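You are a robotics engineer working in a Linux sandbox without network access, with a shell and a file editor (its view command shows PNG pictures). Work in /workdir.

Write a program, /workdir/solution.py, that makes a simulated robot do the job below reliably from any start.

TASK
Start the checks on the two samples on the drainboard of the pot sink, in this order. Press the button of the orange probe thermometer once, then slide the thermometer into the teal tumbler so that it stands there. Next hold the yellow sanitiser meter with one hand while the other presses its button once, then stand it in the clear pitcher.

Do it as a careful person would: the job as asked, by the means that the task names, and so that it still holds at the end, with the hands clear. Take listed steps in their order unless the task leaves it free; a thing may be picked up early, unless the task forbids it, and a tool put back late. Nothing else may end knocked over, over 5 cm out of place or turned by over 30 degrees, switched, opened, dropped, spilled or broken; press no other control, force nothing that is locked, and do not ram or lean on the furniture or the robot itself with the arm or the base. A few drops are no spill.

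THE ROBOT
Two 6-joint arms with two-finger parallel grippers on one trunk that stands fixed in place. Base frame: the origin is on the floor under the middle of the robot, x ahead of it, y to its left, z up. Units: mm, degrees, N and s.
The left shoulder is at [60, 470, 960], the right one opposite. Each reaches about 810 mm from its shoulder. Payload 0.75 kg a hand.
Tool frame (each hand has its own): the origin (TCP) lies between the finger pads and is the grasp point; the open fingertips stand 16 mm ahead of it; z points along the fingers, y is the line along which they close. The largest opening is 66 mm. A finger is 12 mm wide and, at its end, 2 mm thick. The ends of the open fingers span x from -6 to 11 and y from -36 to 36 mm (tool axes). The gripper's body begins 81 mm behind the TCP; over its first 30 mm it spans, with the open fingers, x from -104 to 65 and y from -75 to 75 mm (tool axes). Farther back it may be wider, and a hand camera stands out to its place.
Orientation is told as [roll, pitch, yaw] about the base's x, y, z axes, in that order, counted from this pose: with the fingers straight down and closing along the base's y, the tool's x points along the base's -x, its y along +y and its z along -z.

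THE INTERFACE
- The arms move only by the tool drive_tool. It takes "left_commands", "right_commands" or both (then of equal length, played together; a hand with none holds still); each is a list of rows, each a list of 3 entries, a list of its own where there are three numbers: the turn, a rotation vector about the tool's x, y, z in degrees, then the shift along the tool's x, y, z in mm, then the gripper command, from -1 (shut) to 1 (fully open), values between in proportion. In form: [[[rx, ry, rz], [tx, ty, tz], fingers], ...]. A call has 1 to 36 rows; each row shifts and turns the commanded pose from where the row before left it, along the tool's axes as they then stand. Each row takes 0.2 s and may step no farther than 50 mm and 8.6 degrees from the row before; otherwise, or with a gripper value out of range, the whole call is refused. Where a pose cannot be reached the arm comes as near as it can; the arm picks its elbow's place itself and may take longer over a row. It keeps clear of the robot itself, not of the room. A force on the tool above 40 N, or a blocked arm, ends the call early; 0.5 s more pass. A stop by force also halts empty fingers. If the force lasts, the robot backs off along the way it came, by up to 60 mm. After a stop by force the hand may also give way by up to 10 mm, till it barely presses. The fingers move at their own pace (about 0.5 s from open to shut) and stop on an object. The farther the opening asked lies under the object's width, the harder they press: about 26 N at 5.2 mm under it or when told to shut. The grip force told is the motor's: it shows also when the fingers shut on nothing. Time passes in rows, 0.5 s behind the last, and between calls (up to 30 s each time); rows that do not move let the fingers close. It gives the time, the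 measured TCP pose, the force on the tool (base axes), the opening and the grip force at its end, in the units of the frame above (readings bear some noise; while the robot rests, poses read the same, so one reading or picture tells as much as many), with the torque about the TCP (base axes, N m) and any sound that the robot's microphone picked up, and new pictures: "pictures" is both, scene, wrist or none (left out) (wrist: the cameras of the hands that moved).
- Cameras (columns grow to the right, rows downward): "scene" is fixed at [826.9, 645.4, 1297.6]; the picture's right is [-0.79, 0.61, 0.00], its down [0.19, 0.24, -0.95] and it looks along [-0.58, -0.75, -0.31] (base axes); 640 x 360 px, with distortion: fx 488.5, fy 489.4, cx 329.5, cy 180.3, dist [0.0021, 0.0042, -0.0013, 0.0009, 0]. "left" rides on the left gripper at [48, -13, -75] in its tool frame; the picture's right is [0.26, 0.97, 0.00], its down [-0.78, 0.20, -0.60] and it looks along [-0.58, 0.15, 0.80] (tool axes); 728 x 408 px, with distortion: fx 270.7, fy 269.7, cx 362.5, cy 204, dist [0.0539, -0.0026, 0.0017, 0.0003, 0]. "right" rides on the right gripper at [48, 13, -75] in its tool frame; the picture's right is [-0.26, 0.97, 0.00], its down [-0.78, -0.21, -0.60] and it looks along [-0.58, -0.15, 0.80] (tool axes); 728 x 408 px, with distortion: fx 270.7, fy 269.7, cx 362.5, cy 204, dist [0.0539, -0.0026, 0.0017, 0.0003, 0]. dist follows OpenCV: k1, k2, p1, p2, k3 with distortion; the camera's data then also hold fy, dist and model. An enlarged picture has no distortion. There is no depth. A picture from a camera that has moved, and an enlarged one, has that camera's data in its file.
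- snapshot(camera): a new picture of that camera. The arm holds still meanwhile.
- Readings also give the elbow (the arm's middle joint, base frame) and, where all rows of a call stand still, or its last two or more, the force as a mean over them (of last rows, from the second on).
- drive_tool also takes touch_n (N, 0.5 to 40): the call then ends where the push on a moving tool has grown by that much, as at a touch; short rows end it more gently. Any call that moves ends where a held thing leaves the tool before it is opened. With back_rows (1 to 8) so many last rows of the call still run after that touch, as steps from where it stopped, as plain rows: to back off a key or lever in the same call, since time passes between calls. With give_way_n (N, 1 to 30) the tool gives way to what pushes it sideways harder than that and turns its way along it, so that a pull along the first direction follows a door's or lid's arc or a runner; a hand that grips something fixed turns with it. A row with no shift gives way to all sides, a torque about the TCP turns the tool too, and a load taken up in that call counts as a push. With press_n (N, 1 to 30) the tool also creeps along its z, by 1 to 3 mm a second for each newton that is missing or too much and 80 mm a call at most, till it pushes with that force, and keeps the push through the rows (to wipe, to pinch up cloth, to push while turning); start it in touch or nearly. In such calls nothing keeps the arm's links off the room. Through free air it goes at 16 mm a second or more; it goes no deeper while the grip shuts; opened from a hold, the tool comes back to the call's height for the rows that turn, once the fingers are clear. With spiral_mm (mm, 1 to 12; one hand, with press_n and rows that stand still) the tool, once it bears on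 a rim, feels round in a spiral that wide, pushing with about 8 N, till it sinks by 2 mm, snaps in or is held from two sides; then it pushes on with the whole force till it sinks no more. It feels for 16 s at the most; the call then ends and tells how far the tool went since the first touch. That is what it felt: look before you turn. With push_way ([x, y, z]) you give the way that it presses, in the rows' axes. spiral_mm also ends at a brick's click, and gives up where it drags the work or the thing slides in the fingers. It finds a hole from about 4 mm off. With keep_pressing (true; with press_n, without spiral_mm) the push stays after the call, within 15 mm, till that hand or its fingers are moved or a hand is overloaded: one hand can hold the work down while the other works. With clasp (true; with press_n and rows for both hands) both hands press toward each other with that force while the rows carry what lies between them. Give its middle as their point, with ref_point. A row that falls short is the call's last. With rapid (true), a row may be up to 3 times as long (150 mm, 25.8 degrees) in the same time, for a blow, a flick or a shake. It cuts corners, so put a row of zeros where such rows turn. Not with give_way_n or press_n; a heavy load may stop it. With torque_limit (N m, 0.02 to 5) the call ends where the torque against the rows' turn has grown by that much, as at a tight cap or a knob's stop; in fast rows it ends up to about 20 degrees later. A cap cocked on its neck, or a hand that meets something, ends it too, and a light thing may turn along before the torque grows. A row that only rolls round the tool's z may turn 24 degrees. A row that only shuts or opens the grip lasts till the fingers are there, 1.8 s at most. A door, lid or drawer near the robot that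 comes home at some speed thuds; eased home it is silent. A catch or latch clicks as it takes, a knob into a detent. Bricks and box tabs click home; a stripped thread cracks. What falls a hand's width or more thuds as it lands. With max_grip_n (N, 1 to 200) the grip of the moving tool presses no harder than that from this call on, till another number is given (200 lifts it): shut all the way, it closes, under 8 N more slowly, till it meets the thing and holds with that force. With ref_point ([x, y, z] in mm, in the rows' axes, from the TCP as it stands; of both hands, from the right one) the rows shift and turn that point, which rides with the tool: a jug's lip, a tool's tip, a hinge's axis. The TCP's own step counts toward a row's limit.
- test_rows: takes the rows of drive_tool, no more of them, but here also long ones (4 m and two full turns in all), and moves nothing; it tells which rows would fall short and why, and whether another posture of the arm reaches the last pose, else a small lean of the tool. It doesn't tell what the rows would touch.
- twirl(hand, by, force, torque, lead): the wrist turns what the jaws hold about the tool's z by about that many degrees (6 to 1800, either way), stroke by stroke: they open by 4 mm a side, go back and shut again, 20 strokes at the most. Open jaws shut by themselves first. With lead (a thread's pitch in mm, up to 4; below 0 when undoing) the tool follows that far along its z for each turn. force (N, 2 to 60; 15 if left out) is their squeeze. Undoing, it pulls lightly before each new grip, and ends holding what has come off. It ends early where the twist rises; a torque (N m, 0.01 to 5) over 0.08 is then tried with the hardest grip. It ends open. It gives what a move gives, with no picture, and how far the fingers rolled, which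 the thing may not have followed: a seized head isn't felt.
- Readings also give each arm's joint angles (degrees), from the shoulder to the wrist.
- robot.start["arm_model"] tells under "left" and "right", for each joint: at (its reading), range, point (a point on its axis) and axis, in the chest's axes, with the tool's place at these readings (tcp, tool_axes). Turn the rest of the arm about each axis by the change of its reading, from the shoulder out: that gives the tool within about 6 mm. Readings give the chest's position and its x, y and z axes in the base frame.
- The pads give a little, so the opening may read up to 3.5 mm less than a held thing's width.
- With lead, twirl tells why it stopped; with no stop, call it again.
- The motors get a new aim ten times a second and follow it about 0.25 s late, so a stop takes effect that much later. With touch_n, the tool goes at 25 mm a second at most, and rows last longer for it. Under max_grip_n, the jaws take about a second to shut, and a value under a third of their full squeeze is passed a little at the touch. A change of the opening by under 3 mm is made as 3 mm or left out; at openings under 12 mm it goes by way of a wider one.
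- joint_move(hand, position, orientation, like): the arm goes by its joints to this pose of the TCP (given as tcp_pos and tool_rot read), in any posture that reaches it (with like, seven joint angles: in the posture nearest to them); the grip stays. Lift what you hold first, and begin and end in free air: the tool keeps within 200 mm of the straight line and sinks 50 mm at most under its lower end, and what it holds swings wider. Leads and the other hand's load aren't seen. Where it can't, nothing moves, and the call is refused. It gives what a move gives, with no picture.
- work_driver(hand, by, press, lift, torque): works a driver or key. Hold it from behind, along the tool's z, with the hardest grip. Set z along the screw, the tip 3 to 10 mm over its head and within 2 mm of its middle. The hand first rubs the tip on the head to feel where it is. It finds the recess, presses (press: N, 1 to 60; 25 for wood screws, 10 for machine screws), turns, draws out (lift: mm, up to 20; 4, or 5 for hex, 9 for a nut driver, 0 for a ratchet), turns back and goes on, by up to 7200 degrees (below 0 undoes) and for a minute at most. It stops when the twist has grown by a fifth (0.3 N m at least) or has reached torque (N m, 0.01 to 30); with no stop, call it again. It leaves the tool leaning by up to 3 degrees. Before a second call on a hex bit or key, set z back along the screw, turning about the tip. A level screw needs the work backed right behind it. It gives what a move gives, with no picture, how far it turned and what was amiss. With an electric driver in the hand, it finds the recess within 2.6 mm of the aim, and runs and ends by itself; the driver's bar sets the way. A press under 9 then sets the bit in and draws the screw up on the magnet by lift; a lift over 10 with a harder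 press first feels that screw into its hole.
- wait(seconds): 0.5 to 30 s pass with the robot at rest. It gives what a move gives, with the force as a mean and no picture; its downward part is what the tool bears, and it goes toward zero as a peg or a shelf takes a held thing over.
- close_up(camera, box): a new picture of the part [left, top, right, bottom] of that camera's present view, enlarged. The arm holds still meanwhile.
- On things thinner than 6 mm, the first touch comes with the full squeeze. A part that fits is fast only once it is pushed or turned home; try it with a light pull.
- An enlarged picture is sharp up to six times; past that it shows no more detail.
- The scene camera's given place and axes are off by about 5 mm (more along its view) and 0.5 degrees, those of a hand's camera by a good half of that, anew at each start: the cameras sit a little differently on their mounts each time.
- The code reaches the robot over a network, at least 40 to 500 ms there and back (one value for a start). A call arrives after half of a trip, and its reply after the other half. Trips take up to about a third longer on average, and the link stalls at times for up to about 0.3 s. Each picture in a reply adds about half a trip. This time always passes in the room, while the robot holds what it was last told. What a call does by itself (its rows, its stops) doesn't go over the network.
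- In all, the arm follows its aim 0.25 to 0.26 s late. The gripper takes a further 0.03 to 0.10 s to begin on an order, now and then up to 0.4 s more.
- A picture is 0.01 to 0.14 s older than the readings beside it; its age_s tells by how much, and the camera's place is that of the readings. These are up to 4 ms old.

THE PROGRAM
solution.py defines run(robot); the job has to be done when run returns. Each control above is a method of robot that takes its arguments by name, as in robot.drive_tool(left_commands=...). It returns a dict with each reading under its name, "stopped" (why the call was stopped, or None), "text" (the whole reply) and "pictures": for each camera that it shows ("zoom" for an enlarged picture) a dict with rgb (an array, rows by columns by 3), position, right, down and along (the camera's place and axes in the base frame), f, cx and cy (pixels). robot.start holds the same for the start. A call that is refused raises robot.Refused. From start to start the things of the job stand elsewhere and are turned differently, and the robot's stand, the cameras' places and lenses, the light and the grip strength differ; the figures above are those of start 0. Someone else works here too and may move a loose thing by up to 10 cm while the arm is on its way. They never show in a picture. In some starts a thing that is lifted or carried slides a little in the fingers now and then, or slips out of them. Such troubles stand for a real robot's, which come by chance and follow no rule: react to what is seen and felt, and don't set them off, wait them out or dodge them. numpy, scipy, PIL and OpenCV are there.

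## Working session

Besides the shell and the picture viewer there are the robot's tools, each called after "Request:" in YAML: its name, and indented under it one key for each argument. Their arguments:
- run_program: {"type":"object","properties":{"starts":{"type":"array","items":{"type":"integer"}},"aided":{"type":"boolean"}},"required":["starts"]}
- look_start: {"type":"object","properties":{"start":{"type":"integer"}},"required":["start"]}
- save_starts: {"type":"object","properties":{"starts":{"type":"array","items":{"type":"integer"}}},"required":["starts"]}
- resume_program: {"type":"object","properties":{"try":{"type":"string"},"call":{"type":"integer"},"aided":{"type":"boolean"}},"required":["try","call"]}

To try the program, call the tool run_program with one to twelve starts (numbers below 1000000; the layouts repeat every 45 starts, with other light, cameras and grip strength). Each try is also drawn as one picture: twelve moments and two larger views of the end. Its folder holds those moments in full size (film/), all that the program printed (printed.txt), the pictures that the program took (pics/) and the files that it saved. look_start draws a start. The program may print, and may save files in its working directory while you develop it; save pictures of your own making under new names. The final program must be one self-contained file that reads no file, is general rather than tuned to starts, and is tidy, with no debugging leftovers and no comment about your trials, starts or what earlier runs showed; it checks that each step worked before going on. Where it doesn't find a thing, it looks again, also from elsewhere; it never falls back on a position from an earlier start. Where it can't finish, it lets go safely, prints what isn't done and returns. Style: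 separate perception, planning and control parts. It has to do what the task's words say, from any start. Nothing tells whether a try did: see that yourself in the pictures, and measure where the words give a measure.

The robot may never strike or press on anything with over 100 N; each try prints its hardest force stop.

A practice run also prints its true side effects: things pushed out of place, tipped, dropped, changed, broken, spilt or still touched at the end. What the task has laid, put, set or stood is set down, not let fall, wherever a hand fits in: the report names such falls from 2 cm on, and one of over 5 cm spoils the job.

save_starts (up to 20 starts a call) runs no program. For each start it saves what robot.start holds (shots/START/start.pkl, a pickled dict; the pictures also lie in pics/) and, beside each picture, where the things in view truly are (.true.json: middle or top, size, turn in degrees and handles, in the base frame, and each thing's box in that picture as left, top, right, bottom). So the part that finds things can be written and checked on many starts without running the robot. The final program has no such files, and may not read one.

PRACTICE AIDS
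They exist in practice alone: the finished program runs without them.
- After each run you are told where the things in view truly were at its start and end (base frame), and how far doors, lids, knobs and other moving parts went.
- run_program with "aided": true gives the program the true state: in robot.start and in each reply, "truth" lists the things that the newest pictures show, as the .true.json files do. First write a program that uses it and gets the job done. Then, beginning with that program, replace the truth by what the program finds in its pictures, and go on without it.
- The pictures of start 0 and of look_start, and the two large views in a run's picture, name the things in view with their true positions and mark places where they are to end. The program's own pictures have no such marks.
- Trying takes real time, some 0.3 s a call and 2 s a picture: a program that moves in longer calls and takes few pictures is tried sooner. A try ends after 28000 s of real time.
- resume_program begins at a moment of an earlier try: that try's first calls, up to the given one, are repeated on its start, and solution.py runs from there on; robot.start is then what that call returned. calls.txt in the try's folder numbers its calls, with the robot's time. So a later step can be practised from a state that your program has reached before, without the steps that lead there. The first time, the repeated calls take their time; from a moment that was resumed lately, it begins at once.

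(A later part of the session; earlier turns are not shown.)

```bash
cd /workdir && cat dev/src/b_see.py
```

```text
# ======================================================================================
# Perception
# ======================================================================================

SEARCH_AREA = np.array([(180.0, -620.0), (820.0, 520.0)])
HANDLE_YAWS, HANDLE_LEAD = np.arange(0.0, 360, 6), 12.0
COLOUR_LEVEL = {"orange": 35.0, "yellow": 35.0, "teal": 10.0, "pink": 2.2}


class View:
    """A picture with its lens, its camera's pose and a mask of what the robot hides."""

    def __init__(self, picture, camera_pose):
        self.rgb, self.pose = picture["rgb"], camera_pose
        self.focal = np.array([picture["f"], picture.get("fy", picture["f"])])
        self.centre = np.array([picture["cx"], picture["cy"]])
        self.distortion = np.array(picture.get("dist", np.zeros(5)), float)
        self.size = np.array(self.rgb.shape[1::-1])
        self.hidden = np.zeros(self.rgb.shape[:2], np.uint8)
        self._colours = {}

    def depth(self, points):
        return (points - place(self.pose)) @ self.pose[:3, Z]

    def scale(self, point):
        """Pixels per mm at a point."""
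        return self.focal[0] / max(self.depth(point), 20.0)

    def pixels(self, points):
        local = (points - place(self.pose)) @ self.pose[:3, :3]
        depth = np.maximum(local[..., Z], 1.0)
        x, y = local[..., X] / depth, local[..., Y] / depth
        k1, k2, p1, p2, _ = self.distortion
        r2 = np.minimum(x * x + y * y, 4.0)
        radial = 1 + k1 * r2 + k2 * r2 * r2
        return np.stack([x * radial + 2 * p1 * x * y + p2 * (r2 + 2 * x * x),
                         y * radial + 2 * p2 * x * y + p1 * (r2 + 2 * y * y)], -1) * self.focal + self.centre

    def rays(self, pixels):
        plain = (np.asarray(pixels, float).reshape(-1, 1, 2) - self.centre) / self.focal
        plain = cv2.undistortPoints(plain, np.eye(3), self.distortion).reshape(-1, 2)
        return np.c_[plain, np.ones(len(plain))] @ self.pose[:3, :3].T

    def on_level(self, pixels, z):
        """Where the rays through the pixels meet the height z (far off if they never do)."""
        rays, origin = self.rays(pixels), place(self.pose)
        return origin + rays * ((z - origin[Z]) / np.minimum(rays[:, Z], -1e-3))[:, None]

    def sample(self, image, pixels):
        flat = np.asarray(pixels, np.float32).reshape(-1, 2)
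        padded = np.resize(flat, (len(flat) // 1000 + 1, 1000, 2))
        values = cv2.remap(image, padded, None, cv2.INTER_LINEAR, borderMode=cv2.BORDER_REPLICATE)
        return values.ravel()[:len(flat)].reshape(np.shape(pixels)[:-1])

    def shows(self, pixels):
        framed = ((pixels > 2) & (pixels < self.size - 3)).all(-1)
        return framed & (self.sample(self.hidden, pixels) == 0)

    def paint(self, mask, points, value=1):
        corners = np.clip(self.pixels(points), -4000, 4000).astype(np.float32)
        cv2.fillConvexPoly(mask, np.round(cv2.convexHull(corners) * 8).astype(np.int32), value, shift=3)

    def hide_hull(self, points):
        if self.depth(points).max() > 10:
            self.paint(self.hidden, points)

    def hide_balls(self, centres, radii):
        rim = ring(1, 0, count=12) @ self.pose[:3, :3].T
        for centre, radius in zip(centres, radii):
            if self.depth(centre) > radius:
                self.hide_hull(centre + rim * radius)

    @cached_property
    def balanced(self):
        """The picture with its colour cast taken out; the steel around is taken as grey."""
        image = cv2.GaussianBlur(self.rgb.astype(np.float32), (0, 0), 0.8)
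        some = image[::4, ::4].reshape(-1, 3)
        tint = some / (some.mean(1, keepdims=True) + 1e-3)
        greyish = (some.mean(1) > 50) & (some.max(1) < 248) & (abs(tint - 1).max(1) < 0.2)
        return image / np.median(tint[greyish], 0) if greyish.sum() > 50 else image

    @cached_property
    def lightness(self):
        return np.log(self.balanced.max(2) + 20)

    def colour(self, name):
        """How strong a colour is at each pixel, and a mask of the pixels that have it."""
        if name not in self._colours:
            image = cv2.GaussianBlur(self.balanced, (0, 0), 1.2) if name == "pink" else self.balanced
            r, g, b = cv2.split(image)
            if name == "orange":
                strength = r - g
                member = (strength > 0.25 * r) & (abs(g - b) < 0.6 * strength)
            elif name == "yellow":
                strength = np.minimum(r, 1.15 * g) - b
                member = (strength > 0.3 * g) & (r > 0.9 * g) & (g - b > r - g)
            elif name == "teal":
                strength = np.minimum(g - r, 0.3 * g)
                member = (strength > 0.15 * g) & (b > r + 0.3 * strength) & (b < g + 0.4 * strength)
            else:
                tint = 100 * np.minimum((r + b) / 2 - g, 2.5 * (b - g)) / (g + 20)
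                member = (tint < 20) & (r < 1.45 * g) & (g > 45)
                strength = np.clip(tint, 0, 5) * member
            self._colours[name] = strength, (member & (strength > COLOUR_LEVEL[name])).astype(np.uint8)
        return self._colours[name]


@dataclass
class Sighting:
    """A thing's pose as one picture shows it; the covariance is in the thing's own axes."""
    pose: np.ndarray
    covariance: np.ndarray
    quality: float


# --- Fitting a model's outlines to the edges in a picture ---

def outline(view, thing, T):
    """Model points on the thing's colour edges, and normals that point out of the colour."""
    images = [view.pixels(carry(T, s.points)).astype(np.float32) for s in thing.shapes]
    orders = [cv2.convexHull(image, returnPoints=False).ravel() for image in images]
    hulls = [image[order] for image, order in zip(images, orders)]
    face_shown = place(inverse(T), place(view.pose))[Z] > BODY[Z] + 5
    points, normals = [], []
    for index, (shape, order, hull) in enumerate(zip(thing.shapes, orders, hulls)):
        if shape.colour == 0 or (shape.colour < 0 and not face_shown):
            continue
        sides = np.roll(hull, -1, 0) - hull
        ends = np.cumsum(length(sides) + 1e-6)
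        along = np.linspace(0, ends[-1], shape.samples, endpoint=False)
        side = np.searchsorted(ends, along, side="right")
        share = (1 - (ends[side] - along) / (length(sides[side]) + 1e-6))[:, None]
        pixels = hull[side] + share * sides[side]
        keep = np.ones(len(pixels), bool)
        for other, other_hull in enumerate(hulls):
            if other != index:
                inside = np.array([cv2.pointPolygonTest(other_hull, (float(u), float(v)), True)
                                   for u, v in pixels])
                keep &= inside > 2.5 if other == 0 else inside < -1.5
        corners = shape.points[order]
        points.append((corners[side] * (1 - share) + np.roll(corners, -1, 0)[side] * share)[keep])
        normal = sides[side][:, ::-1] * (1, -1) * shape.colour
        normals.append((normal / (length(normal)[:, None] + 1e-6))[keep])
    return np.concatenate(points), np.concatenate(normals)


def find_edges(view, image, pixels, normals, reach):
    """The place and size of the steepest fall of the image along each normal, within reach."""
    steps = np.arange(-np.ceil(reach) - 1.5, np.ceil(reach) + 1.6, 0.5)
    values = view.sample(image, pixels[:, None] + steps[:, None] * normals[:, None])
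    fall, steps = values[:, :-6] - values[:, 6:], steps[3:-3]
    best = np.clip((fall * (1 - 0.3 * (steps / steps[-1]) ** 2)).argmax(1), 1, len(steps) - 2)
    before, peak, after = (fall[np.arange(len(fall)), best + k] for k in (-1, 0, 1))
    fraction = np.clip((before - after) / np.minimum(before - 2 * peak + after, -1e-6), -2, 2) / 4
    return pixels + (steps[best] + fraction)[:, None] * normals, peak


def robust_step(misses, slopes, tolerance, prior_miss, prior_spread):
    """One reweighted least-squares step, and the information matrix that goes with it."""
    weights = 1 / (1 + (misses / tolerance) ** 2) / (3 * max(tolerance, 0.5)) ** 2
    information = slopes.T * weights @ slopes + np.diag(1 / prior_spread ** 2)
    pull = slopes.T @ (weights * misses) + prior_miss / prior_spread ** 2
    return -np.linalg.solve(information, pull), information


def overlap(view, thing, T):
    """How well the model's coloured area and the picture's agree, from 0 to 1."""
    member = view.colour(thing.colour)[1] > 0
    model = np.zeros_like(view.hidden)
    view.paint(model, carry(T, thing.shapes[0].points))
    margin = 2 * int(5 * view.scale(place(T))) + 3
    near = cv2.dilate(model, np.ones((margin, margin), np.uint8)) > 0
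    if place(inverse(T), place(view.pose))[Z] > BODY[Z]:
        for shape in thing.shapes:
            if shape.colour < 0:
                view.paint(model, carry(T, shape.points), 0)
    known = near & (member | (view.hidden == 0))
    return (known & member & (model > 0)).sum() / max((known & (member | (model > 0))).sum(), 1)


def fit_pose(view, thing, start, spread):
    """Refine a pose, known to within spread, on the picture's colour edges."""
    strength, member = view.colour(thing.colour)
    T, scale = start, view.scale(place(start))
    blur = 2.0 if thing is PITCHER else 1.0
    for reach in (10, 7, 4, 3, 2, 2):
        points, normals = outline(view, thing, T)
        pixels = view.pixels(carry(T, points))
        shown = view.shows(pixels) & view.shows(pixels + 2 * normals)
        if shown.sum() < 25:
            return None
        points, normals, pixels = points[shown], normals[shown], pixels[shown]
        edges, fall = find_edges(view, strength, pixels, normals, max(3, blur * reach * scale))
        good = fall > max(0.25 * np.percentile(fall, 80), 0.2 * COLOUR_LEVEL[thing.colour])
        good &= view.shows(edges + 2 * normals)
        if good.sum() < 20:
            return None
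        tolerance = blur * max(0.5, reach * scale / 5)

        def misses(step):
            return ((view.pixels(carry(nudge(T, step), points[good])) - edges[good]) * normals[good]).sum(1)

        for _ in range(2):
            step, information = robust_step(misses(np.zeros(6)), jacobian(misses, 6), tolerance,
                                            offset(start, T), spread)
            T = nudge(T, step)
    support = (abs(misses(np.zeros(6))) < 2.5 * tolerance).sum() / len(points)
    return Sighting(T, np.linalg.inv(information) + model_doubt(view, thing, T),
                    support * overlap(view, thing, T))


def model_doubt(view, thing, T):
    """The part of a fit's covariance that comes from the model and not from the pixels."""
    sight = place(inverse(T), place(view.pose))
    range_share, across, angle = {PITCHER: (0.06, 2.5, 8.0), TUMBLER: (0.02, 1.0, 2.5)}.get(
        thing, (0.008, 0.5, 1.2))
    pixel = 1 / view.scale(place(T))
    covariance = np.diag(np.repeat([np.hypot(across, pixel / 2), np.hypot(angle, pixel)], 3) ** 2)
    covariance[:3, :3] += np.outer(sight, sight) * (range_share ** 2 + (0.012 * pixel) ** 2)
    return covariance


def fit_camera_shift(view, hand):
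    """How far a hand's camera sits off its given mount, from the outline of the open fingers.
    The view's pose is that mount in the tool frame."""
    lines = finger_outlines(hand)
    share = np.linspace(0.12, 0.88, 8)[:, None, None, None]
    points = (lines[:, :-1] + share * np.diff(lines, axis=1)).reshape(-1, 3)
    ahead = (lines[:, :-1] + (share + 0.02) * np.diff(lines, axis=1)).reshape(-1, 3)
    normals = (view.pixels(ahead) - view.pixels(points))[:, ::-1] * (1, -1)
    normals /= length(normals)[:, None]
    moved = np.zeros(3)
    for reach in (24, 16, 10, 6, 3, 3):
        edges, fall = find_edges(view, -view.lightness, view.pixels(points - moved), normals, reach)
        good = fall > 0.25

        def misses(step):
            return ((view.pixels(points[good] - moved - step) - edges[good]) * normals[good]).sum(1)

        for _ in range(3):
            moved = moved + robust_step(misses(np.zeros(3)), jacobian(misses, 3), reach / 5,
                                        moved, np.full(3, 20.0))[0]
    return moved, (abs(misses(np.zeros(3))) < 1).sum() / len(points)


# --- Searching ---

def coloured_at(view, thing, poses, points):
    """For each pose, the share of the model points that show the thing's colour; a hidden
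    point counts half."""
    pixels = view.pixels(carry(poses, points))
    framed = ((pixels > 0) & (pixels < view.size - 1)).all(-1)
    member = view.sample(view.colour(thing.colour)[1], pixels) * framed
    return np.where((member == 0) & ~view.shows(pixels), 0.5, member).mean(-1)


def likeness(view, thing, poses, pixels):
    """A quick score for each pose: does the model explain these coloured pixels, and no more?"""
    if isinstance(thing, Vessel):
        (low_radius, low), (high_radius, high) = thing.coloured
        levels = np.linspace(low, high, 5)
        radii = np.linspace(low_radius, high_radius, 5)
        spots = np.array([view.on_level(pixels, BOARD_Z + z)[:, :2] for z in levels])
        apart = length(spots - place(poses)[:, None, None, :2])
        explained = (apart < radii[:, None] + 3).any(1).mean(-1)
        points = np.concatenate([ring(0.8 * r, z, count=8) for r, z in zip(radii, levels)])
        return explained + coloured_at(view, thing, poses, points)
    back = inverse(poses)
    origin = place(back, place(view.pose))[:, None]
    rays = view.rays(pixels) @ np.swapaxes(back[:, :3, :3], 1, 2) + 1e-9
    ends = np.stack([(-BODY - origin) / rays, (BODY - origin) / rays])
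    explained = (ends.min(0).max(-1) < ends.max(0).min(-1)).mean(-1)
    plain = [(x, y, 9) for x in (-52, -42, -8, 4, 16, 53) for y in (-11, 0, 11)]
    patches = [(DISPLAY_X + x, y, 12) for x in (-5, 5) for y in (-9, 9)] + [KEY_TOP, (35, 0, 17)] * 2
    patched = np.where(origin[:, 0, Z] > BODY[Z] + 5, 1 - coloured_at(view, thing, poses, patches), 0.4)
    return explained + coloured_at(view, thing, poses, plain) + 0.5 * patched


def coloured_pixels(view, thing, around, radius):
    """A sample of the clearly coloured pixels whose rays pass near a point."""
    strength, member = view.colour(thing.colour)
    pixels = np.argwhere(member)[:, ::-1]
    if len(pixels) < 20:
        return None
    pixels = pixels[::len(pixels) // 3000 + 1]
    rays = view.rays(pixels)
    pixels = pixels[length(np.cross(rays / length(rays)[:, None], around - place(view.pose))) < radius]
    if len(pixels) < 20:
        return None
    values = strength[pixels[:, 1], pixels[:, 0]]
    pixels = pixels[values > 0.45 * np.percentile(values, 90)]
    return pixels[np.linspace(0, len(pixels) - 1, 90).astype(int)]


def best_fit(view, thing, poses, spread, tries=3):
    """Fit from the most promising of the given poses and return the best sighting, if any."""
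    pixels = coloured_pixels(view, thing, place(poses).mean(0), 100)
    if pixels is None:
        return None
    scores, sightings = likeness(view, thing, poses, pixels), []
    probes = np.array([(-60, 0, 0), (60, 0, 0), (0, 0, 25)]) * isinstance(thing, Instrument)
    for _ in range(tries):
        start = poses[scores.argmax()]
        sightings.append(fit_pose(view, thing, start, spread))
        if sightings[-1] and sightings[-1].quality > 0.8:
            break
        scores[length(carry(poses, probes) - carry(start, probes)).max(-1) < 20] = -1
    best = max(filter(None, sightings), key=lambda s: s.quality, default=None)
    return best if best and best.quality > (0.3 if thing is PITCHER else 0.45) else None


def resting_poses(thing, point):
    """Poses in which a thing may rest on the board near a point."""
    if isinstance(thing, Vessel):
        x, y = grid(range(-48, 49, 6), range(-48, 49, 6))
        return shift(point[X] + x, point[Y] + y, BOARD_Z)
    yaw, x, y = grid(range(0, 360, 10), range(-48, 49, 8), range(-16, 17, 8))
    return shift(point[X], point[Y], BOARD_Z + BODY[Z]) @ turn(Z, yaw) @ shift(x, y)


def find_on_board(view, thing):
    """Search the whole picture for a thing that rests on the board."""
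    count, _, stats, centres = cv2.connectedComponentsWithStats(view.colour(thing.colour)[1])
    height = np.mean([z for _, z in thing.coloured]) if isinstance(thing, Vessel) else 16
    spread = np.array([30, 30, 20, 5, 5, 20 if isinstance(thing, Instrument) else 1], float)
    seeds, best = [], None
    for blob in 1 + np.argsort(-stats[1:, cv2.CC_STAT_AREA])[:12]:
        point = view.on_level(centres[blob], BOARD_Z + height)[0]
        area = stats[blob, cv2.CC_STAT_AREA] / view.scale(point) ** 2
        in_area = ((point[:2] > SEARCH_AREA[0]) & (point[:2] < SEARCH_AREA[1])).all()
        if not in_area or not 400 < area < 30000 or any(length(point - s) < 45 for s in seeds):
            continue
        seeds.append(point)
        found = best_fit(view, thing, resting_poses(thing, point), spread)
        if found and (best is None or found.quality > best.quality):
            best = found
        if len(seeds) == 4 or (best and best.quality > 0.75):
            break
    return best


def handle_scores(view, T):
    """For each way that the pitcher's handle may point, the evidence that its faint outline
    gives: above zero where it shows, below where it is missing, zero where it is hidden."""
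    scale = view.scale(place(T, (0, 0, PITCHER.height / 2)))
    grey = cv2.GaussianBlur(view.balanced.mean(2), (0, 0), max(0.4, 0.6 * scale))
    gx, gy = (cv2.Sobel(grey, cv2.CV_32F, *order) for order in ((1, 0), (0, 1)))
    energy = gx * gx + gy * gy
    energy += 3 * np.median(energy) + 1e-3
    doubled = (gx * gx - gy * gy) / energy, 2 * gx * gy / energy
    covered = view.hidden.copy()
    view.paint(covered, carry(T, np.r_[ring(PITCHER.radius - 2, 0), ring(PITCHER.radius + 5, PITCHER.height)]))

    knots = np.linspace(0, len(HANDLE) - 1, 40)
    line = np.stack([np.interp(knots, range(len(HANDLE)), column) for column in HANDLE.T], -1)
    line = carry(T @ turn(Z, HANDLE_YAWS), line)
    middle = view.pixels(line)
    along = np.gradient(middle, axis=1)
    normals = along[..., ::-1] * (1, -1) / (length(along)[..., None] + 1e-6)
    half = HANDLE_RADIUS * view.focal[0] / np.maximum(view.depth(line), 20)[..., None]
    edges = np.concatenate([middle + half * normals, middle - half * normals], 1)
    nx, ny = np.moveaxis(np.tile(normals, (1, 2, 1)), -1, 0)
    weights = np.tile(np.minimum(length(along) / (4 * scale), 1), 2)
    weights *= view.shows(edges) & (view.sample(covered, edges) == 0)
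    scores = []
    for moved in np.c_[tuple(grid(*[np.arange(-4, 5, 2)] * 2))] * scale:
        match = [view.sample(doubled[0], pixels) * (nx * nx - ny * ny) + view.sample(doubled[1], pixels) * 2 * nx * ny
                 for pixels in (edges + moved + k * scale * np.stack([nx, ny], -1) for k in (-1.2, 0, 1.2))]
        scores.append((weights * (np.max(match, 0) - 0.45)).sum(1))
    return np.max(scores, 0)
```

```bash
cd /workdir && cat dev/src/c_world.py
```

```text
# --- What is known ---

def given_pose(picture):
    axes = np.c_[picture["right"], picture["down"], picture["along"]]
    return pose(Rotation.from_matrix(axes).as_matrix(), picture["position"])


class World:
    """A Kalman filter over the scene camera's error, each arm's joint offsets, the play that is
    left at each hand, and the things' poses. A held thing's pose is kept in its hand's frame."""

    PARTS = ("scene", "left joints", "right joints", "left", "right") + THINGS
    SCENE_SPREAD = (5, 5, 8, 0.5, 0.5, 0.5)
    JOINT_SPREAD = (2, 1.5, 2, 5, 2.5, 3)
    PLAY_SPREAD = np.array([2, 2, 2, 1, 1, 1.0])
    RESTING_SPREAD = (150, 150, 0.3, 0.3, 0.3, 60)
    STANDING_SPREAD = (6, 14, 14, 25, 7, 7)
    HELD_SPREAD = (8, 1, 6, 4, 12, 3)
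    SURPRISE = 25.0

    def __init__(self, start):
        self.scene_pose = given_pose(start["pictures"]["scene"])
        self.mounts = {hand: camera_mount(hand) for hand in SIDE}
        self.readings, self.openings, self.anchors, self.holders = {}, {}, {}, {}
        self.handle_scores = np.zeros(len(HANDLE_YAWS))
        self.standing, self.footprints = set(), []
        self.state = np.zeros(6 * len(self.PARTS))
        self.covariance = np.zeros((len(self.state),) * 2)
        self.restart("scene", self.SCENE_SPREAD)
        for hand in SIDE:
            self.restart(f"{hand} joints", self.JOINT_SPREAD)
            self.restart(hand, self.PLAY_SPREAD)
        self.note(start)

    def part(self, name):
        first = 6 * self.PARTS.index(name)
        return slice(first, first + 6)

    def restart(self, name, spread, kept=0.0):
        """Forget one part of the state, all but the share kept."""
        part = self.part(name)
        self.state[part] *= kept
        self.covariance[part] *= kept
        self.covariance[:, part] *= kept
        self.covariance[part, part] += np.diag(np.square(spread)) * (1 - kept ** 2)

    def note(self, reply):
        """Take in the readings of a reply."""
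        for hand in SIDE:
            reading = np.delete(np.array(reply[f"{hand}_joint angles"], float), 2)
            travel = length(reading - self.readings.get(hand, reading))
            self.restart(hand, self.PLAY_SPREAD, kept=np.exp(-travel / 120))
            self.readings[hand], self.openings[hand] = reading, reply[f"{hand}_gripper_width"]

    def put(self, thing, T, spread, holder=None):
        self.holders[thing] = holder
        self.anchors[thing] = inverse(self.tool(holder)) @ T if holder else T
        self.restart(thing, spread)

    def put_on_board(self, thing, T):
        if isinstance(thing, Vessel):
            resting = shift(T[X, 3], T[Y, 3], BOARD_Z)
        else:
            resting = shift(T[X, 3], T[Y, 3], BOARD_Z + BODY[Z]) @ turn(Z, heading(T))
        if thing is PITCHER:
            self.handle_scores[:] = 0
        self.put(thing, resting, self.RESTING_SPREAD)

    def drop(self, thing):
        self.anchors.pop(thing, None)
        self.holders.pop(thing, None)
        self.standing.discard(thing)

    def mark_board(self):
        """Remember where the things rest: what lies between those places is level board."""
        for thing, holder in self.holders.items():
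            if not holder and thing not in self.standing:
                corners = ring(thing.radius, 0, count=8) if isinstance(thing, Vessel) else [
                    (x, y, 0) for x in (thing.tip_x, BODY[X]) for y in (-BODY[Y], BODY[Y])]
                self.footprints.extend(carry(self.pose(thing), corners)[:, :2])

    def angles(self, hand):
        return self.readings[hand] + self.state[self.part(f"{hand} joints")]

    def solve(self, hand, tools):
        return joint_angles(hand, tools @ inverse(nudge(np.eye(4), self.state[self.part(hand)])))

    def tool(self, hand, step=0.0):
        state = self.state + step
        q = self.readings[hand] + state[self.part(f"{hand} joints")]
        return nudge(tool_pose(hand, q), state[self.part(hand)])

    def camera(self, name, step=0.0):
        if name in SIDE:
            return self.tool(name, step) @ self.mounts[name]
        return nudge(self.scene_pose, (self.state + step)[self.part(name)])

    def pose(self, thing, step=0.0):
        T = nudge(self.anchors[thing], (self.state + step)[self.part(thing)])
        return self.tool(self.holders[thing], step) @ T if self.holders[thing] else T

    def load(self, hand):
        return next((thing for thing, holder in self.holders.items() if holder == hand), None)

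    def grasp(self, thing):
        """The holding tool's pose in the thing's frame."""
        return inverse(self.pose(thing)) @ self.tool(self.holders[thing])

    def handle_yaws(self):
        """The ways in which the pitcher's handle may point, by what has been seen of it."""
        return HANDLE_YAWS[self.handle_scores >= self.handle_scores.max() - HANDLE_LEAD]

    def _misses(self, camera, thing, seen, step):
        """How a pose in a camera's frame differs from what the state foretells."""
        misses = offset(self.camera(camera, step) @ seen, self.pose(thing, step))
        return misses[:5] if isinstance(thing, Vessel) else misses

    def guesses(self, camera, thing, count=800):
        """Poses at which this camera may see the thing, the likeliest first."""
        T = self.pose(thing)
        seen = inverse(self.camera(camera)) @ T
        slopes = jacobian(lambda step: self._misses(camera, thing, seen, step), len(self.state))
        spread = slopes @ self.covariance @ slopes.T + np.eye(len(slopes))
        steps = np.random.default_rng(0).multivariate_normal(np.zeros(len(slopes)), spread, count)
        steps = np.pad(steps, ((0, 0), (0, 6 - len(slopes)))) * np.linspace(0, 1.7, count)[:, None] ** 0.5
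        return T @ pose(Rotation.from_rotvec(steps[:, 3:], degrees=True).as_matrix(), steps[:, :3])

    def observe(self, camera, thing, sighting, check_only=False):
        """Take in a sighting unless it conflicts with the state, and say whether it agrees."""
        seen, step = inverse(self.camera(camera)) @ sighting.pose, np.zeros(len(self.state))
        for _ in range(2):
            slopes = jacobian(lambda more: self._misses(camera, thing, seen, step + more), len(step))
            misses = self._misses(camera, thing, seen, step) - slopes @ step
            noise = sighting.covariance[:len(misses), :len(misses)]
            weights = np.linalg.inv(slopes @ self.covariance @ slopes.T + noise)
            gain = self.covariance @ slopes.T @ weights
            step = -gain @ misses
        agrees = misses @ weights @ misses < self.SURPRISE
        if agrees and not check_only:
            keep = np.eye(len(step)) - gain @ slopes
            self.state += step
            self.covariance = keep @ self.covariance @ keep.T + gain @ noise @ gain.T
        return agrees


class Eyes:
    """Takes pictures and brings the world up to date with them."""

    FIT_SPREAD = np.array([30, 30, 30, 15, 15, 15.0])

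    def __init__(self, robot, world):
        self.robot, self.world = robot, world
        self.mount_support = dict.fromkeys(SIDE, 0.4)

    def look(self, camera, things=THINGS, check_only=False):
        """Take a picture; return those of the things that it shows."""
        picture = self.robot.snapshot(camera=camera)["pictures"][camera]
        if camera in SIDE:
            self._check_mount(camera, picture)
        view = View(picture, np.eye(4))
        return {thing for thing in things if self._find(camera, view, np.eye(4), thing, check_only)}

    def magnify(self, thing):
        """Look at a thing whose place is roughly known in an enlarged scene picture."""
        whole = View(self.robot.start["pictures"]["scene"], self.world.camera("scene"))
        middle = place(self.world.pose(thing)) + UP * (thing.height / 2 if isinstance(thing, Vessel) else 0)
        half = np.minimum(np.array([16 / 9, 1]) * (125 if thing is PITCHER else 95) * whole.scale(middle),
                          whole.size / 2)
        centre = np.clip(whole.pixels(middle), half, whole.size - half)
        box = [int(edge) for edge in np.r_[centre - half, centre + half]]
        picture = self.robot.close_up(camera="scene", box=box)["pictures"]["zoom"]
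        aim = inverse(self.world.scene_pose) @ given_pose(picture)
        return self._find("scene", View(picture, np.eye(4)), aim, thing, False)

    def _check_mount(self, hand, picture):
        if self.world.openings[hand] > MAX_OPENING - 0.5 and self.mount_support[hand] < 0.8:
            moved, support = fit_camera_shift(View(picture, camera_mount(hand)), hand)
            if support > self.mount_support[hand] and length(moved) < 12:
                self.mount_support[hand] = support
                self.world.mounts[hand] = shift(*moved) @ camera_mount(hand)

    def _mask(self, camera, view, thing):
        """Mark what the arms and the nearer things hide."""
        world = self.world
        view.hidden[:] = 0
        far = view.depth(place(world.pose(thing))) if thing in world.anchors else np.inf
        for hand in SIDE:
            if hand == camera:
                for hull in finger_hulls(world.openings[hand]):
                    view.hide_hull(carry(world.tool(hand), hull))
            else:
                centres, radii = arm_balls(hand, world.angles(hand), world.openings[hand])
                nearer = view.depth(centres) < far + 15
                view.hide_balls(centres[nearer], radii[nearer] + 2)
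        for other in world.anchors.keys() - {thing, PITCHER}:
            if view.depth(place(world.pose(other))) < far + 60 * isinstance(thing, Vessel):
                for shape in other.shapes:
                    view.hide_hull(carry(world.pose(other), shape.points))

    def _find(self, camera, view, aim, thing, check_only):
        """Fit the thing where it is expected. If it isn't there, find where it has gone."""
        world = self.world
        view.pose = world.camera(camera) @ aim
        self._mask(camera, view, thing)
        sighting, known, held = None, thing in world.anchors, world.holders.get(thing)
        if known:
            spread = self.FIT_SPREAD * ((1, 1, 1, 0.4, 0.4, 0.05) if isinstance(thing, Vessel) else 1)
            sighting = best_fit(view, thing, world.guesses(camera, thing), spread)
            if sighting and world.observe(camera, thing, sighting, check_only):
                return self._seen(camera, view, aim, thing, check_only)
        sure = (0.4 if thing is PITCHER else 0.6) * known
        if held or thing in world.standing:
            if not sighting or sighting.quality < sure:
                return False
            world.put(thing, sighting.pose, world.HELD_SPREAD if held else world.STANDING_SPREAD, held)
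            return world.observe(camera, thing, sighting)
        sighting = max(filter(None, (sighting, find_on_board(view, thing))), key=lambda s: s.quality, default=None)
        if not sighting or sighting.quality < sure:
            return False
        trial = deepcopy(world)
        trial.put_on_board(thing, sighting.pose)
        if not trial.observe(camera, thing, sighting):
            return False
        world.put_on_board(thing, sighting.pose)
        world.observe(camera, thing, sighting)
        return self._seen(camera, view, aim, thing, False)

    def _seen(self, camera, view, aim, thing, check_only):
        if thing is PITCHER and not check_only:
            view.pose = self.world.camera(camera) @ aim
            self.world.handle_scores += handle_scores(view, self.world.pose(thing))
        return True
```

```bash
cd /workdir && cat dev/src/d_plan.py
```

```text
# ======================================================================================
# Planning
# ======================================================================================

# Outside the easy range friction grows or the wrist nears its straight position.
JOINT_RANGE = np.array([(-50, 125), (-80, 65), (42, 145), (-158, 158), (15, 115), (-164, 164)]).T
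EASY_RANGE = np.array([(-30, 110), (-60, 50), (62, 130), (-120, 120), (32, 100), (-140, 140)]).T
RISE = (0, -11, 5, 0, 0, 0)
RIM_Z, CLUTTER_Z = 945.0, 1005.0
TRAVEL_ROOM = 12.0
CLOSE, OVER_KEY, WITHDRAW = 35.0, 12.0, 70.0
GRASP_OPENING = 54.0
HANDOVER_COST = 2.5


class Trouble(Exception):
    """A step could not be planned or did not go as planned."""


def strain(q):
    """A cost for postures near the joints' limits; infinite beyond them."""
    beyond = np.maximum((q - EASY_RANGE[0]) / (JOINT_RANGE[0] - EASY_RANGE[0]),
                        (q - EASY_RANGE[1]) / (JOINT_RANGE[1] - EASY_RANGE[1])).clip(0)
    return np.where((beyond <= 1).all(-1), (beyond ** 2).sum(-1), np.inf)


def tightness(room):
    """A cost for narrow gaps; the obstacles' margins may be used up, but at a high price."""
    return np.where(room > -6, 2 * (1 - room / 18).clip(0) ** 2 - 0.7 * room.clip(None, 0), np.inf)


def ball_gaps(centres, balls):
    """The distance from each point to the nearest of the balls."""
    return (cdist(centres.reshape(-1, 3), balls[:, :3]) - balls[:, 3]).min(1).reshape(centres.shape[:-1])


def placed(T, balls, margin=0.0):
    return np.c_[carry(T, balls[:, :3]), balls[:, 3] + margin]


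def partner_margins(count):
    return np.where(np.arange(count) < FINGER_BALL_COUNT, 0, 15)


def home(hand):
    """A high pose at the side from which the hand's camera overlooks the board."""
    return shift(290, 350 * SIDE[hand], 1210) @ turn(Z, -55 * SIDE[hand]) @ turn(Y, 155)


def lookouts(hand):
    """Poses to search the board from."""
    return [home(hand)] + [shift(x, y * SIDE[hand], 1230) @ turn(Z, yaw * SIDE[hand]) @ turn(Y, 155)
                           for x, y, yaw in ((300, 120, -20), (480, 330, -90), (300, 330, 0))]


class Space:
    """The room that one arm has. Each obstacle is grown by the least gap to be kept from it."""

    def __init__(self, world, hand, skip=(), partner=None):
        """partner: the other arm's joint angles, if that arm is to count as an obstacle."""
        self.world, self.hand = world, hand
        self.cylinders, self.balls = [(0, 0, 70, 3000)], np.array([(*shoulder(OTHER[hand]), 100)])
        for thing in world.anchors.keys() - {world.load(hand), *skip}:
            T = world.pose(thing)
            if isinstance(thing, Vessel):
                self.cylinders.append((T[X, 3], T[Y, 3], thing.radius + 8, T[Z, 3] + thing.height + 6))
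            else:
                self.add(placed(T, thing.balls, 2 if T[Z, 3] < RIM_Z else 10))
            if thing is PITCHER:
                points = carry(T @ turn(Z, world.handle_yaws()), np.r_[HANDLE[1:-1], [SPOUT]]).reshape(-1, 3)
                self.add(np.c_[points, np.full(len(points), HANDLE_RADIUS + 9)])
        if partner is not None:
            centres, radii = arm_balls(OTHER[hand], partner, world.openings[OTHER[hand]])
            self.add(np.c_[centres, radii + partner_margins(len(radii))])
        self.board = ConvexHull(world.footprints).equations
        self.far_x = np.max(world.footprints, 0)[X] + 60

    def add(self, balls):
        self.balls = np.r_[self.balls, balls]

    def off_board(self, points):
        return (points[..., :2] @ self.board[:, :2].T + self.board[:, 2]).max(-1)

    def gaps(self, points, low=False):
        """The distance from each point to the nearest obstacle. Off the known board there may be
        its raised rim, and taller things at the back. For low points the board does not count."""
        x, y, z = np.moveaxis(points, -1, 0)
        ground = np.maximum(z - RIM_Z, np.minimum(z - BOARD_Z - 8, 10 - self.off_board(points)))
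        gaps = np.minimum(np.where(low, np.inf, ground), np.maximum(self.far_x - x, z - CLUTTER_Z))
        for cx, cy, radius, top in self.cylinders:
            out, up = np.hypot(x - cx, y - cy) - radius, z - top
            gaps = np.minimum(gaps, np.hypot(out.clip(0), up.clip(0)) + np.maximum(out, up).clip(None, 0))
        return np.minimum(gaps, ball_gaps(points, self.balls))

    def room(self, q, opening, load=None, working=True):
        """The least gap round the arm and its load (balls in the tool frame). At work, the
        fingers and the load may come down to the board."""
        centres, radii = arm_balls(self.hand, q, opening)
        low = np.zeros(len(radii), bool)
        low[:FINGER_BALL_COUNT], low[-UPPER_ARM_BALL_COUNT:] = working, True
        room = (self.gaps(centres, low) - radii).min(-1)
        if load is None:
            return room
        carried = self.gaps(carry(tool_pose(self.hand, q), load[:, :3]), working) - load[:, 3]
        return np.minimum(room, carried.min(-1))

    def reach(self, tools):
        """Joint angles and strain for sequences of tool poses that the arm is to pass through."""
        q = self.world.solve(self.hand, tools)
        smooth = (abs(np.diff(q, axis=-2)) < 50).all((-1, -2))
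        return q, np.where(smooth, strain(q).max(-1), np.inf)

    def costs(self, tools, opening, load=None):
        """The cost of each sequence of tool poses."""
        q, costs = self.reach(tools)
        able = np.isfinite(costs)
        if able.any():
            costs[able] += tightness(self.room(q[able], opening, load).min(-1))
        return costs

    def best(self, tools, preferences, opening, load=None):
        """The cost and index of the best sequence; obstacles are checked only as far as needed."""
        bounds = self.reach(tools)[1] + preferences
        order, best = np.argsort(bounds), (np.inf, 0)
        for batch in np.split(order, range(32, len(order), 32)):
            if not bounds[batch[0]] < best[0]:
                break
            costs = self.costs(tools[batch], opening, load) + preferences[batch]
            best = min(best, (costs.min(), batch[costs.argmin()]))
        return best


def load_balls(thing, grasp):
    return placed(inverse(grasp), thing.balls)


def plan_travel(world, hand, goal):
    """Joint angles to pass through on a free way to the goal angles."""
    space, thing = Space(world, hand, partner=world.angles(OTHER[hand])), world.load(hand)
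    load = load_balls(thing, world.grasp(thing)) if thing else None
    ends = np.array([world.angles(hand), goal])

    def room(q):
        return space.room(q, world.openings[hand], load, working=False)

    end_room = room(ends)

    def free(a, b):
        q = np.linspace(a, b, int(abs(b - a).max() / 2) + 2)
        needed = np.minimum(TRAVEL_ROOM, (end_room - 1.5 + 0.4 * cdist(q, ends)).min(1))
        return (room(q) >= needed).all()

    if free(*ends):
        return ends[1:]
    random = np.random.default_rng(0)
    for scatter in (12, 25, 45):
        nodes = ends[0] + random.uniform(-0.5, 1.5, (300, 1)).clip(0, 1) * (ends[1] - ends[0])
        nodes += scatter * (random.normal(size=nodes.shape) * (0.8, 0.6, 0.8, 1, 1, 1) + (0, -1, 0, 0, 0, 0))
        nodes = nodes[np.isfinite(strain(nodes))]
        nodes = np.r_[ends, nodes[room(nodes) > TRAVEL_ROOM + 5][:100]]
        weighted = nodes * (1, 1, 1, 0.5, 0.5, 0.5)
        steps, checked = cdist(weighted, weighted) + 10, set()
        steps[0, 1] = steps[1, 0] = np.inf
        for _ in range(300):
            before = dijkstra(steps, indices=1, return_predecessors=True)[1]
            if before[0] < 0:
                break
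            route = [0]
            while route[-1] != 1:
                route.append(before[route[-1]])
            for a, b in zip(route, route[1:]):
                if (a, b) not in checked and not free(nodes[a], nodes[b]):
                    steps[a, b] = steps[b, a] = np.inf
                    break
                checked.add((a, b))
            else:
                return nodes[route[1:]]
    raise Trouble(f"no free way for the {hand} hand")


@dataclass
class Contacts:
    """Ways for a hand to come at an instrument, with their costs for each hand. A way is three
    tool poses in the instrument's frame: off the face, just short of the contact, and at it."""
    ways: np.ndarray
    costs: dict
    opening: float


def ways_to(tools, roll=0):
    """The ways to tool poses that are given for the button's face, rolled on to another face."""
    ways = np.stack([shift(z=45) @ tools @ shift(z=-45), tools @ shift(z=-CLOSE), tools], -3)
    return turn(X, roll)[..., None, :, :] @ ways


def presses():
    """The shut fingers' ways to the button; their lowest corner comes down on its middle."""
    tilt, lean, spin = grid((0, 15, 30, 43, 55), range(0, 360, 15), range(0, 360, 20))
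    tilt, lean, spin = (a[(tilt > 0) | (lean == 0)] for a in (tilt, lean, spin))
    tools = turn(Z, lean) @ turn(Y, tilt) @ turn(Z, spin) @ turn(X, 180)
    lowest = FINGERTIP + np.tanh(-4 * tools[:, Z, :3]) * (4.5, 1.5, 0)
    ways = ways_to(shift(*KEY_TOP) @ tools @ pose(origin=-lowest))
    ways[:, :2] = shift(z=OVER_KEY) @ ways[:, :2]
    return Contacts(ways, dict.fromkeys(SIDE, (tilt / 40) ** 2), 0.0)


def grasp_poses(along, tilt, flip, lean=0.0):
    """Grasps across an instrument's width. A tilt above zero puts the hand toward the button's
    end, a lean to one side. Without a flip the hand's camera looks toward the probe."""
    rise = 6 * abs(np.sin(np.radians(tilt))) + (GRASP_OPENING / 2 * abs(np.sin(np.radians(lean))) - 3).clip(0)
    tips = shift(along, 0, 4.5 - BODY[Z] + rise) @ turn(X, lean)
    return tips @ turn(Y, tilt) @ turn(Z, flip) @ turn(X, 180) @ shift(*np.negative(FINGERTIP))


def from_behind(grasp):
    return grasp[..., Z, Z] > 0


def insertions(thing, vessel):
    """Ways into a vessel, as the instrument's poses in the vessel's frame, and their costs.
    Each ends leaning close to the rim, toward the button's side or away from it."""
    facing, side, first_lean = grid(range(0, 360, 15), (-1, 1), (0, -15, -30, -45))
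    share = np.linspace(0, 1, 5)
    last_lean = side * np.degrees(np.arctan2(sum(vessel.rest), vessel.height - VESSEL_FLOOR))
    lean = first_lean[:, None] + np.outer(last_lean - first_lean, share)
    tip = shift(np.outer(side * vessel.rest[0], share), 0,
                np.linspace(vessel.height + 30, VESSEL_FLOOR + 2, len(share)))
    poses = turn(Z, facing)[:, None] @ tip @ turn(Y, -90 - lean) @ shift(-thing.tip_x)
    return poses, ((last_lean - first_lean) / 35) ** 2


class Planner:
    """Chooses hands, grasps and poses from what the world holds."""

    ALONG, TILT, FLIP = grid((-42, -25, -8, 10, 28, 44), range(-50, 51, 10), (0, 180))
    GRASPS = grasp_poses(ALONG, TILT, FLIP)
    GRASP_COSTS = ((ALONG + 5) / 50) ** 2 + (TILT / 45) ** 2

    def __init__(self, world):
        self.world = world
        self.shunned = []

    def shun(self, hand):
        """Keep away from the hand's present pose in later choices."""
        self.shunned.append((hand, self.world.tool(hand)))

    def _dislike(self, hand, tools):
        costs = np.zeros(len(tools))
        for other, T in self.shunned:
            cosine = (np.einsum("nij,ij->n", tools[:, :3, :3], T[:3, :3]) - 1) / 2
            costs += 3 * (other == hand) * (cosine > 0.93) * (length(place(tools) - place(T)) < 110)
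        return costs

    def choose(self, thing, contacts):
        """The best hand and way to the instrument where it now is, and the cost."""
        world, best = self.world, (np.inf, None, None)
        holder, tools = world.holders[thing], world.pose(thing) @ contacts.ways
        for hand in sorted(SIDE.keys() - {holder}):
            space = Space(world, hand, [thing], world.angles(holder) if holder else None)
            costs = contacts.costs[hand] + self._dislike(hand, tools[:, 1])
            cost, index = space.best(tools, costs, contacts.opening)
            if cost < best[0]:
                best = cost, hand, contacts.ways[index]
        return best

    def meeting(self, thing, contacts):
        """The pose at which to hold an instrument up for the other hand to come at it."""
        world, holder, grasp = self.world, self.world.holders[thing], self.world.grasp(thing)
        hand = OTHER[holder]
        gripper = np.r_[finger_balls(contacts.opening), body_balls(hand)]
        holding = np.r_[finger_balls(world.openings[holder]), body_balls(holder)]
        holding = placed(grasp, holding, partner_margins(len(holding)))
        room = (ball_gaps(carry(contacts.ways, gripper[:, :3]), holding) - gripper[:, 3]).min((1, 2))
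        way_costs = contacts.costs[hand] + tightness(room)
        few = np.argsort(way_costs)[:min(40, np.isfinite(way_costs).sum())]

        x, y, z, yaw, pitch, roll = grid((340, 420), (-70, 0, 70), (1040, 1130, 1200),
                                         range(0, 360, 30), (-90, -60, -30, 0, 30), range(0, 360, 45))
        poses = shift(x, y, z) @ turn(Z, yaw) @ turn(Y, pitch) @ turn(X, roll)
        spaces = {name: Space(world, name, [thing]) for name in SIDE}
        costs = (z - BOARD_Z) / 400 + self._dislike(holder, poses @ grasp)
        costs += 2 * spaces[holder].reach((poses @ grasp)[:, None])[1]
        facing = spaces[hand].reach(poses[:, None, None] @ contacts.ways[few[:8], 2:])[1]
        likely = np.argsort(costs + np.minimum(facing.min(1, initial=np.inf), 3))[:600]
        poses, costs = poses[likely], costs[likely]
        costs += spaces[holder].costs((poses @ grasp)[:, None], world.openings[holder], load_balls(thing, grasp))
        reach = spaces[hand].reach(poses[:, None, None] @ contacts.ways[few, ::2])[1]
        bounds, best = costs + (reach + way_costs[few]).min(1, initial=np.inf), (np.inf, None)
        for index in np.argsort(bounds)[:60]:
            if not bounds[index] < best[0]:
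                break
            space = Space(world, hand, [thing], world.solve(holder, poses[index] @ grasp))
            tools = poses[index] @ contacts.ways[few]
            cost = costs[index] + space.best(tools, contacts.costs[hand][few], contacts.opening)[0]
            if cost < best[0]:
                best = cost, poses[index]
        if best[1] is None:
            raise Trouble(f"no place for both hands to meet at the {thing.name}")
        return best[1]

    def insertion(self, thing, vessel, hand, grasp):
        """The cost of the best way into the vessel with this grasp, and its poses."""
        poses, costs = insertions(thing, vessel)
        poses = poses @ turn(X, 180 * from_behind(grasp))
        tools = self.world.pose(vessel) @ poses @ grasp
        costs = costs + self._dislike(hand, tools[:, 0])
        costs += tools[:, 0, Z, X] < 0  # The hand's camera sees the vessel only from the upper side.
        tools = np.concatenate([tools, tools[:, -1:] @ shift(z=-WITHDRAW)], 1)
        cost, index = Space(self.world, hand, [thing]).best(tools, costs, GRASP_OPENING)
        return cost, poses[index]

    def prospects(self, thing, vessel):
        """For each hand and grasp, what it still costs to get the instrument into the vessel."""
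        costs = {hand: np.full(len(self.GRASPS), np.inf) for hand in SIDE}
        for hand, index in product(SIDE, np.flatnonzero((self.ALONG > -10) & (self.TILT >= -30))):
            costs[hand][index] = self.insertion(thing, vessel, hand, self.GRASPS[index])[0]
        for _ in range(2):
            passed_on = self.passed_on(costs)
            costs = {hand: np.minimum(costs[hand], passed_on[hand]) for hand in SIDE}
        return costs

    def passed_on(self, costs):
        """The same costs for grasps from which the instrument first goes to the other hand."""
        clash = np.where(abs(self.ALONG[:, None] - self.ALONG) < 30, np.inf, 0)
        return {hand: HANDOVER_COST + (clash + self.GRASP_COSTS + costs[OTHER[hand]]).min(1) for hand in SIDE}

    def picks(self, prospects):
        """Grasps on a lying instrument. For a long reach the hand may lean to one side."""
        index, lean = grid(range(len(self.GRASPS)), (0, -8, 8, -15, 15, -21, 21, -26, 26))
        index = index.astype(int)
        ways = ways_to(grasp_poses(self.ALONG[index], self.TILT[index], self.FLIP[index], lean))
        costs = self.GRASP_COSTS[index] + (lean / 10) ** 2
        return Contacts(ways, {hand: costs + prospects[hand][index] for hand in SIDE}, GRASP_OPENING)

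    def takes(self, thing, prospects):
        """Grasps on a held instrument, from the side that the holding hand leaves free."""
        ways = ways_to(self.GRASPS, 0 if from_behind(self.world.grasp(thing)) else 180)
        return Contacts(ways, {hand: self.GRASP_COSTS + prospects[hand] for hand in SIDE}, GRASP_OPENING)
```

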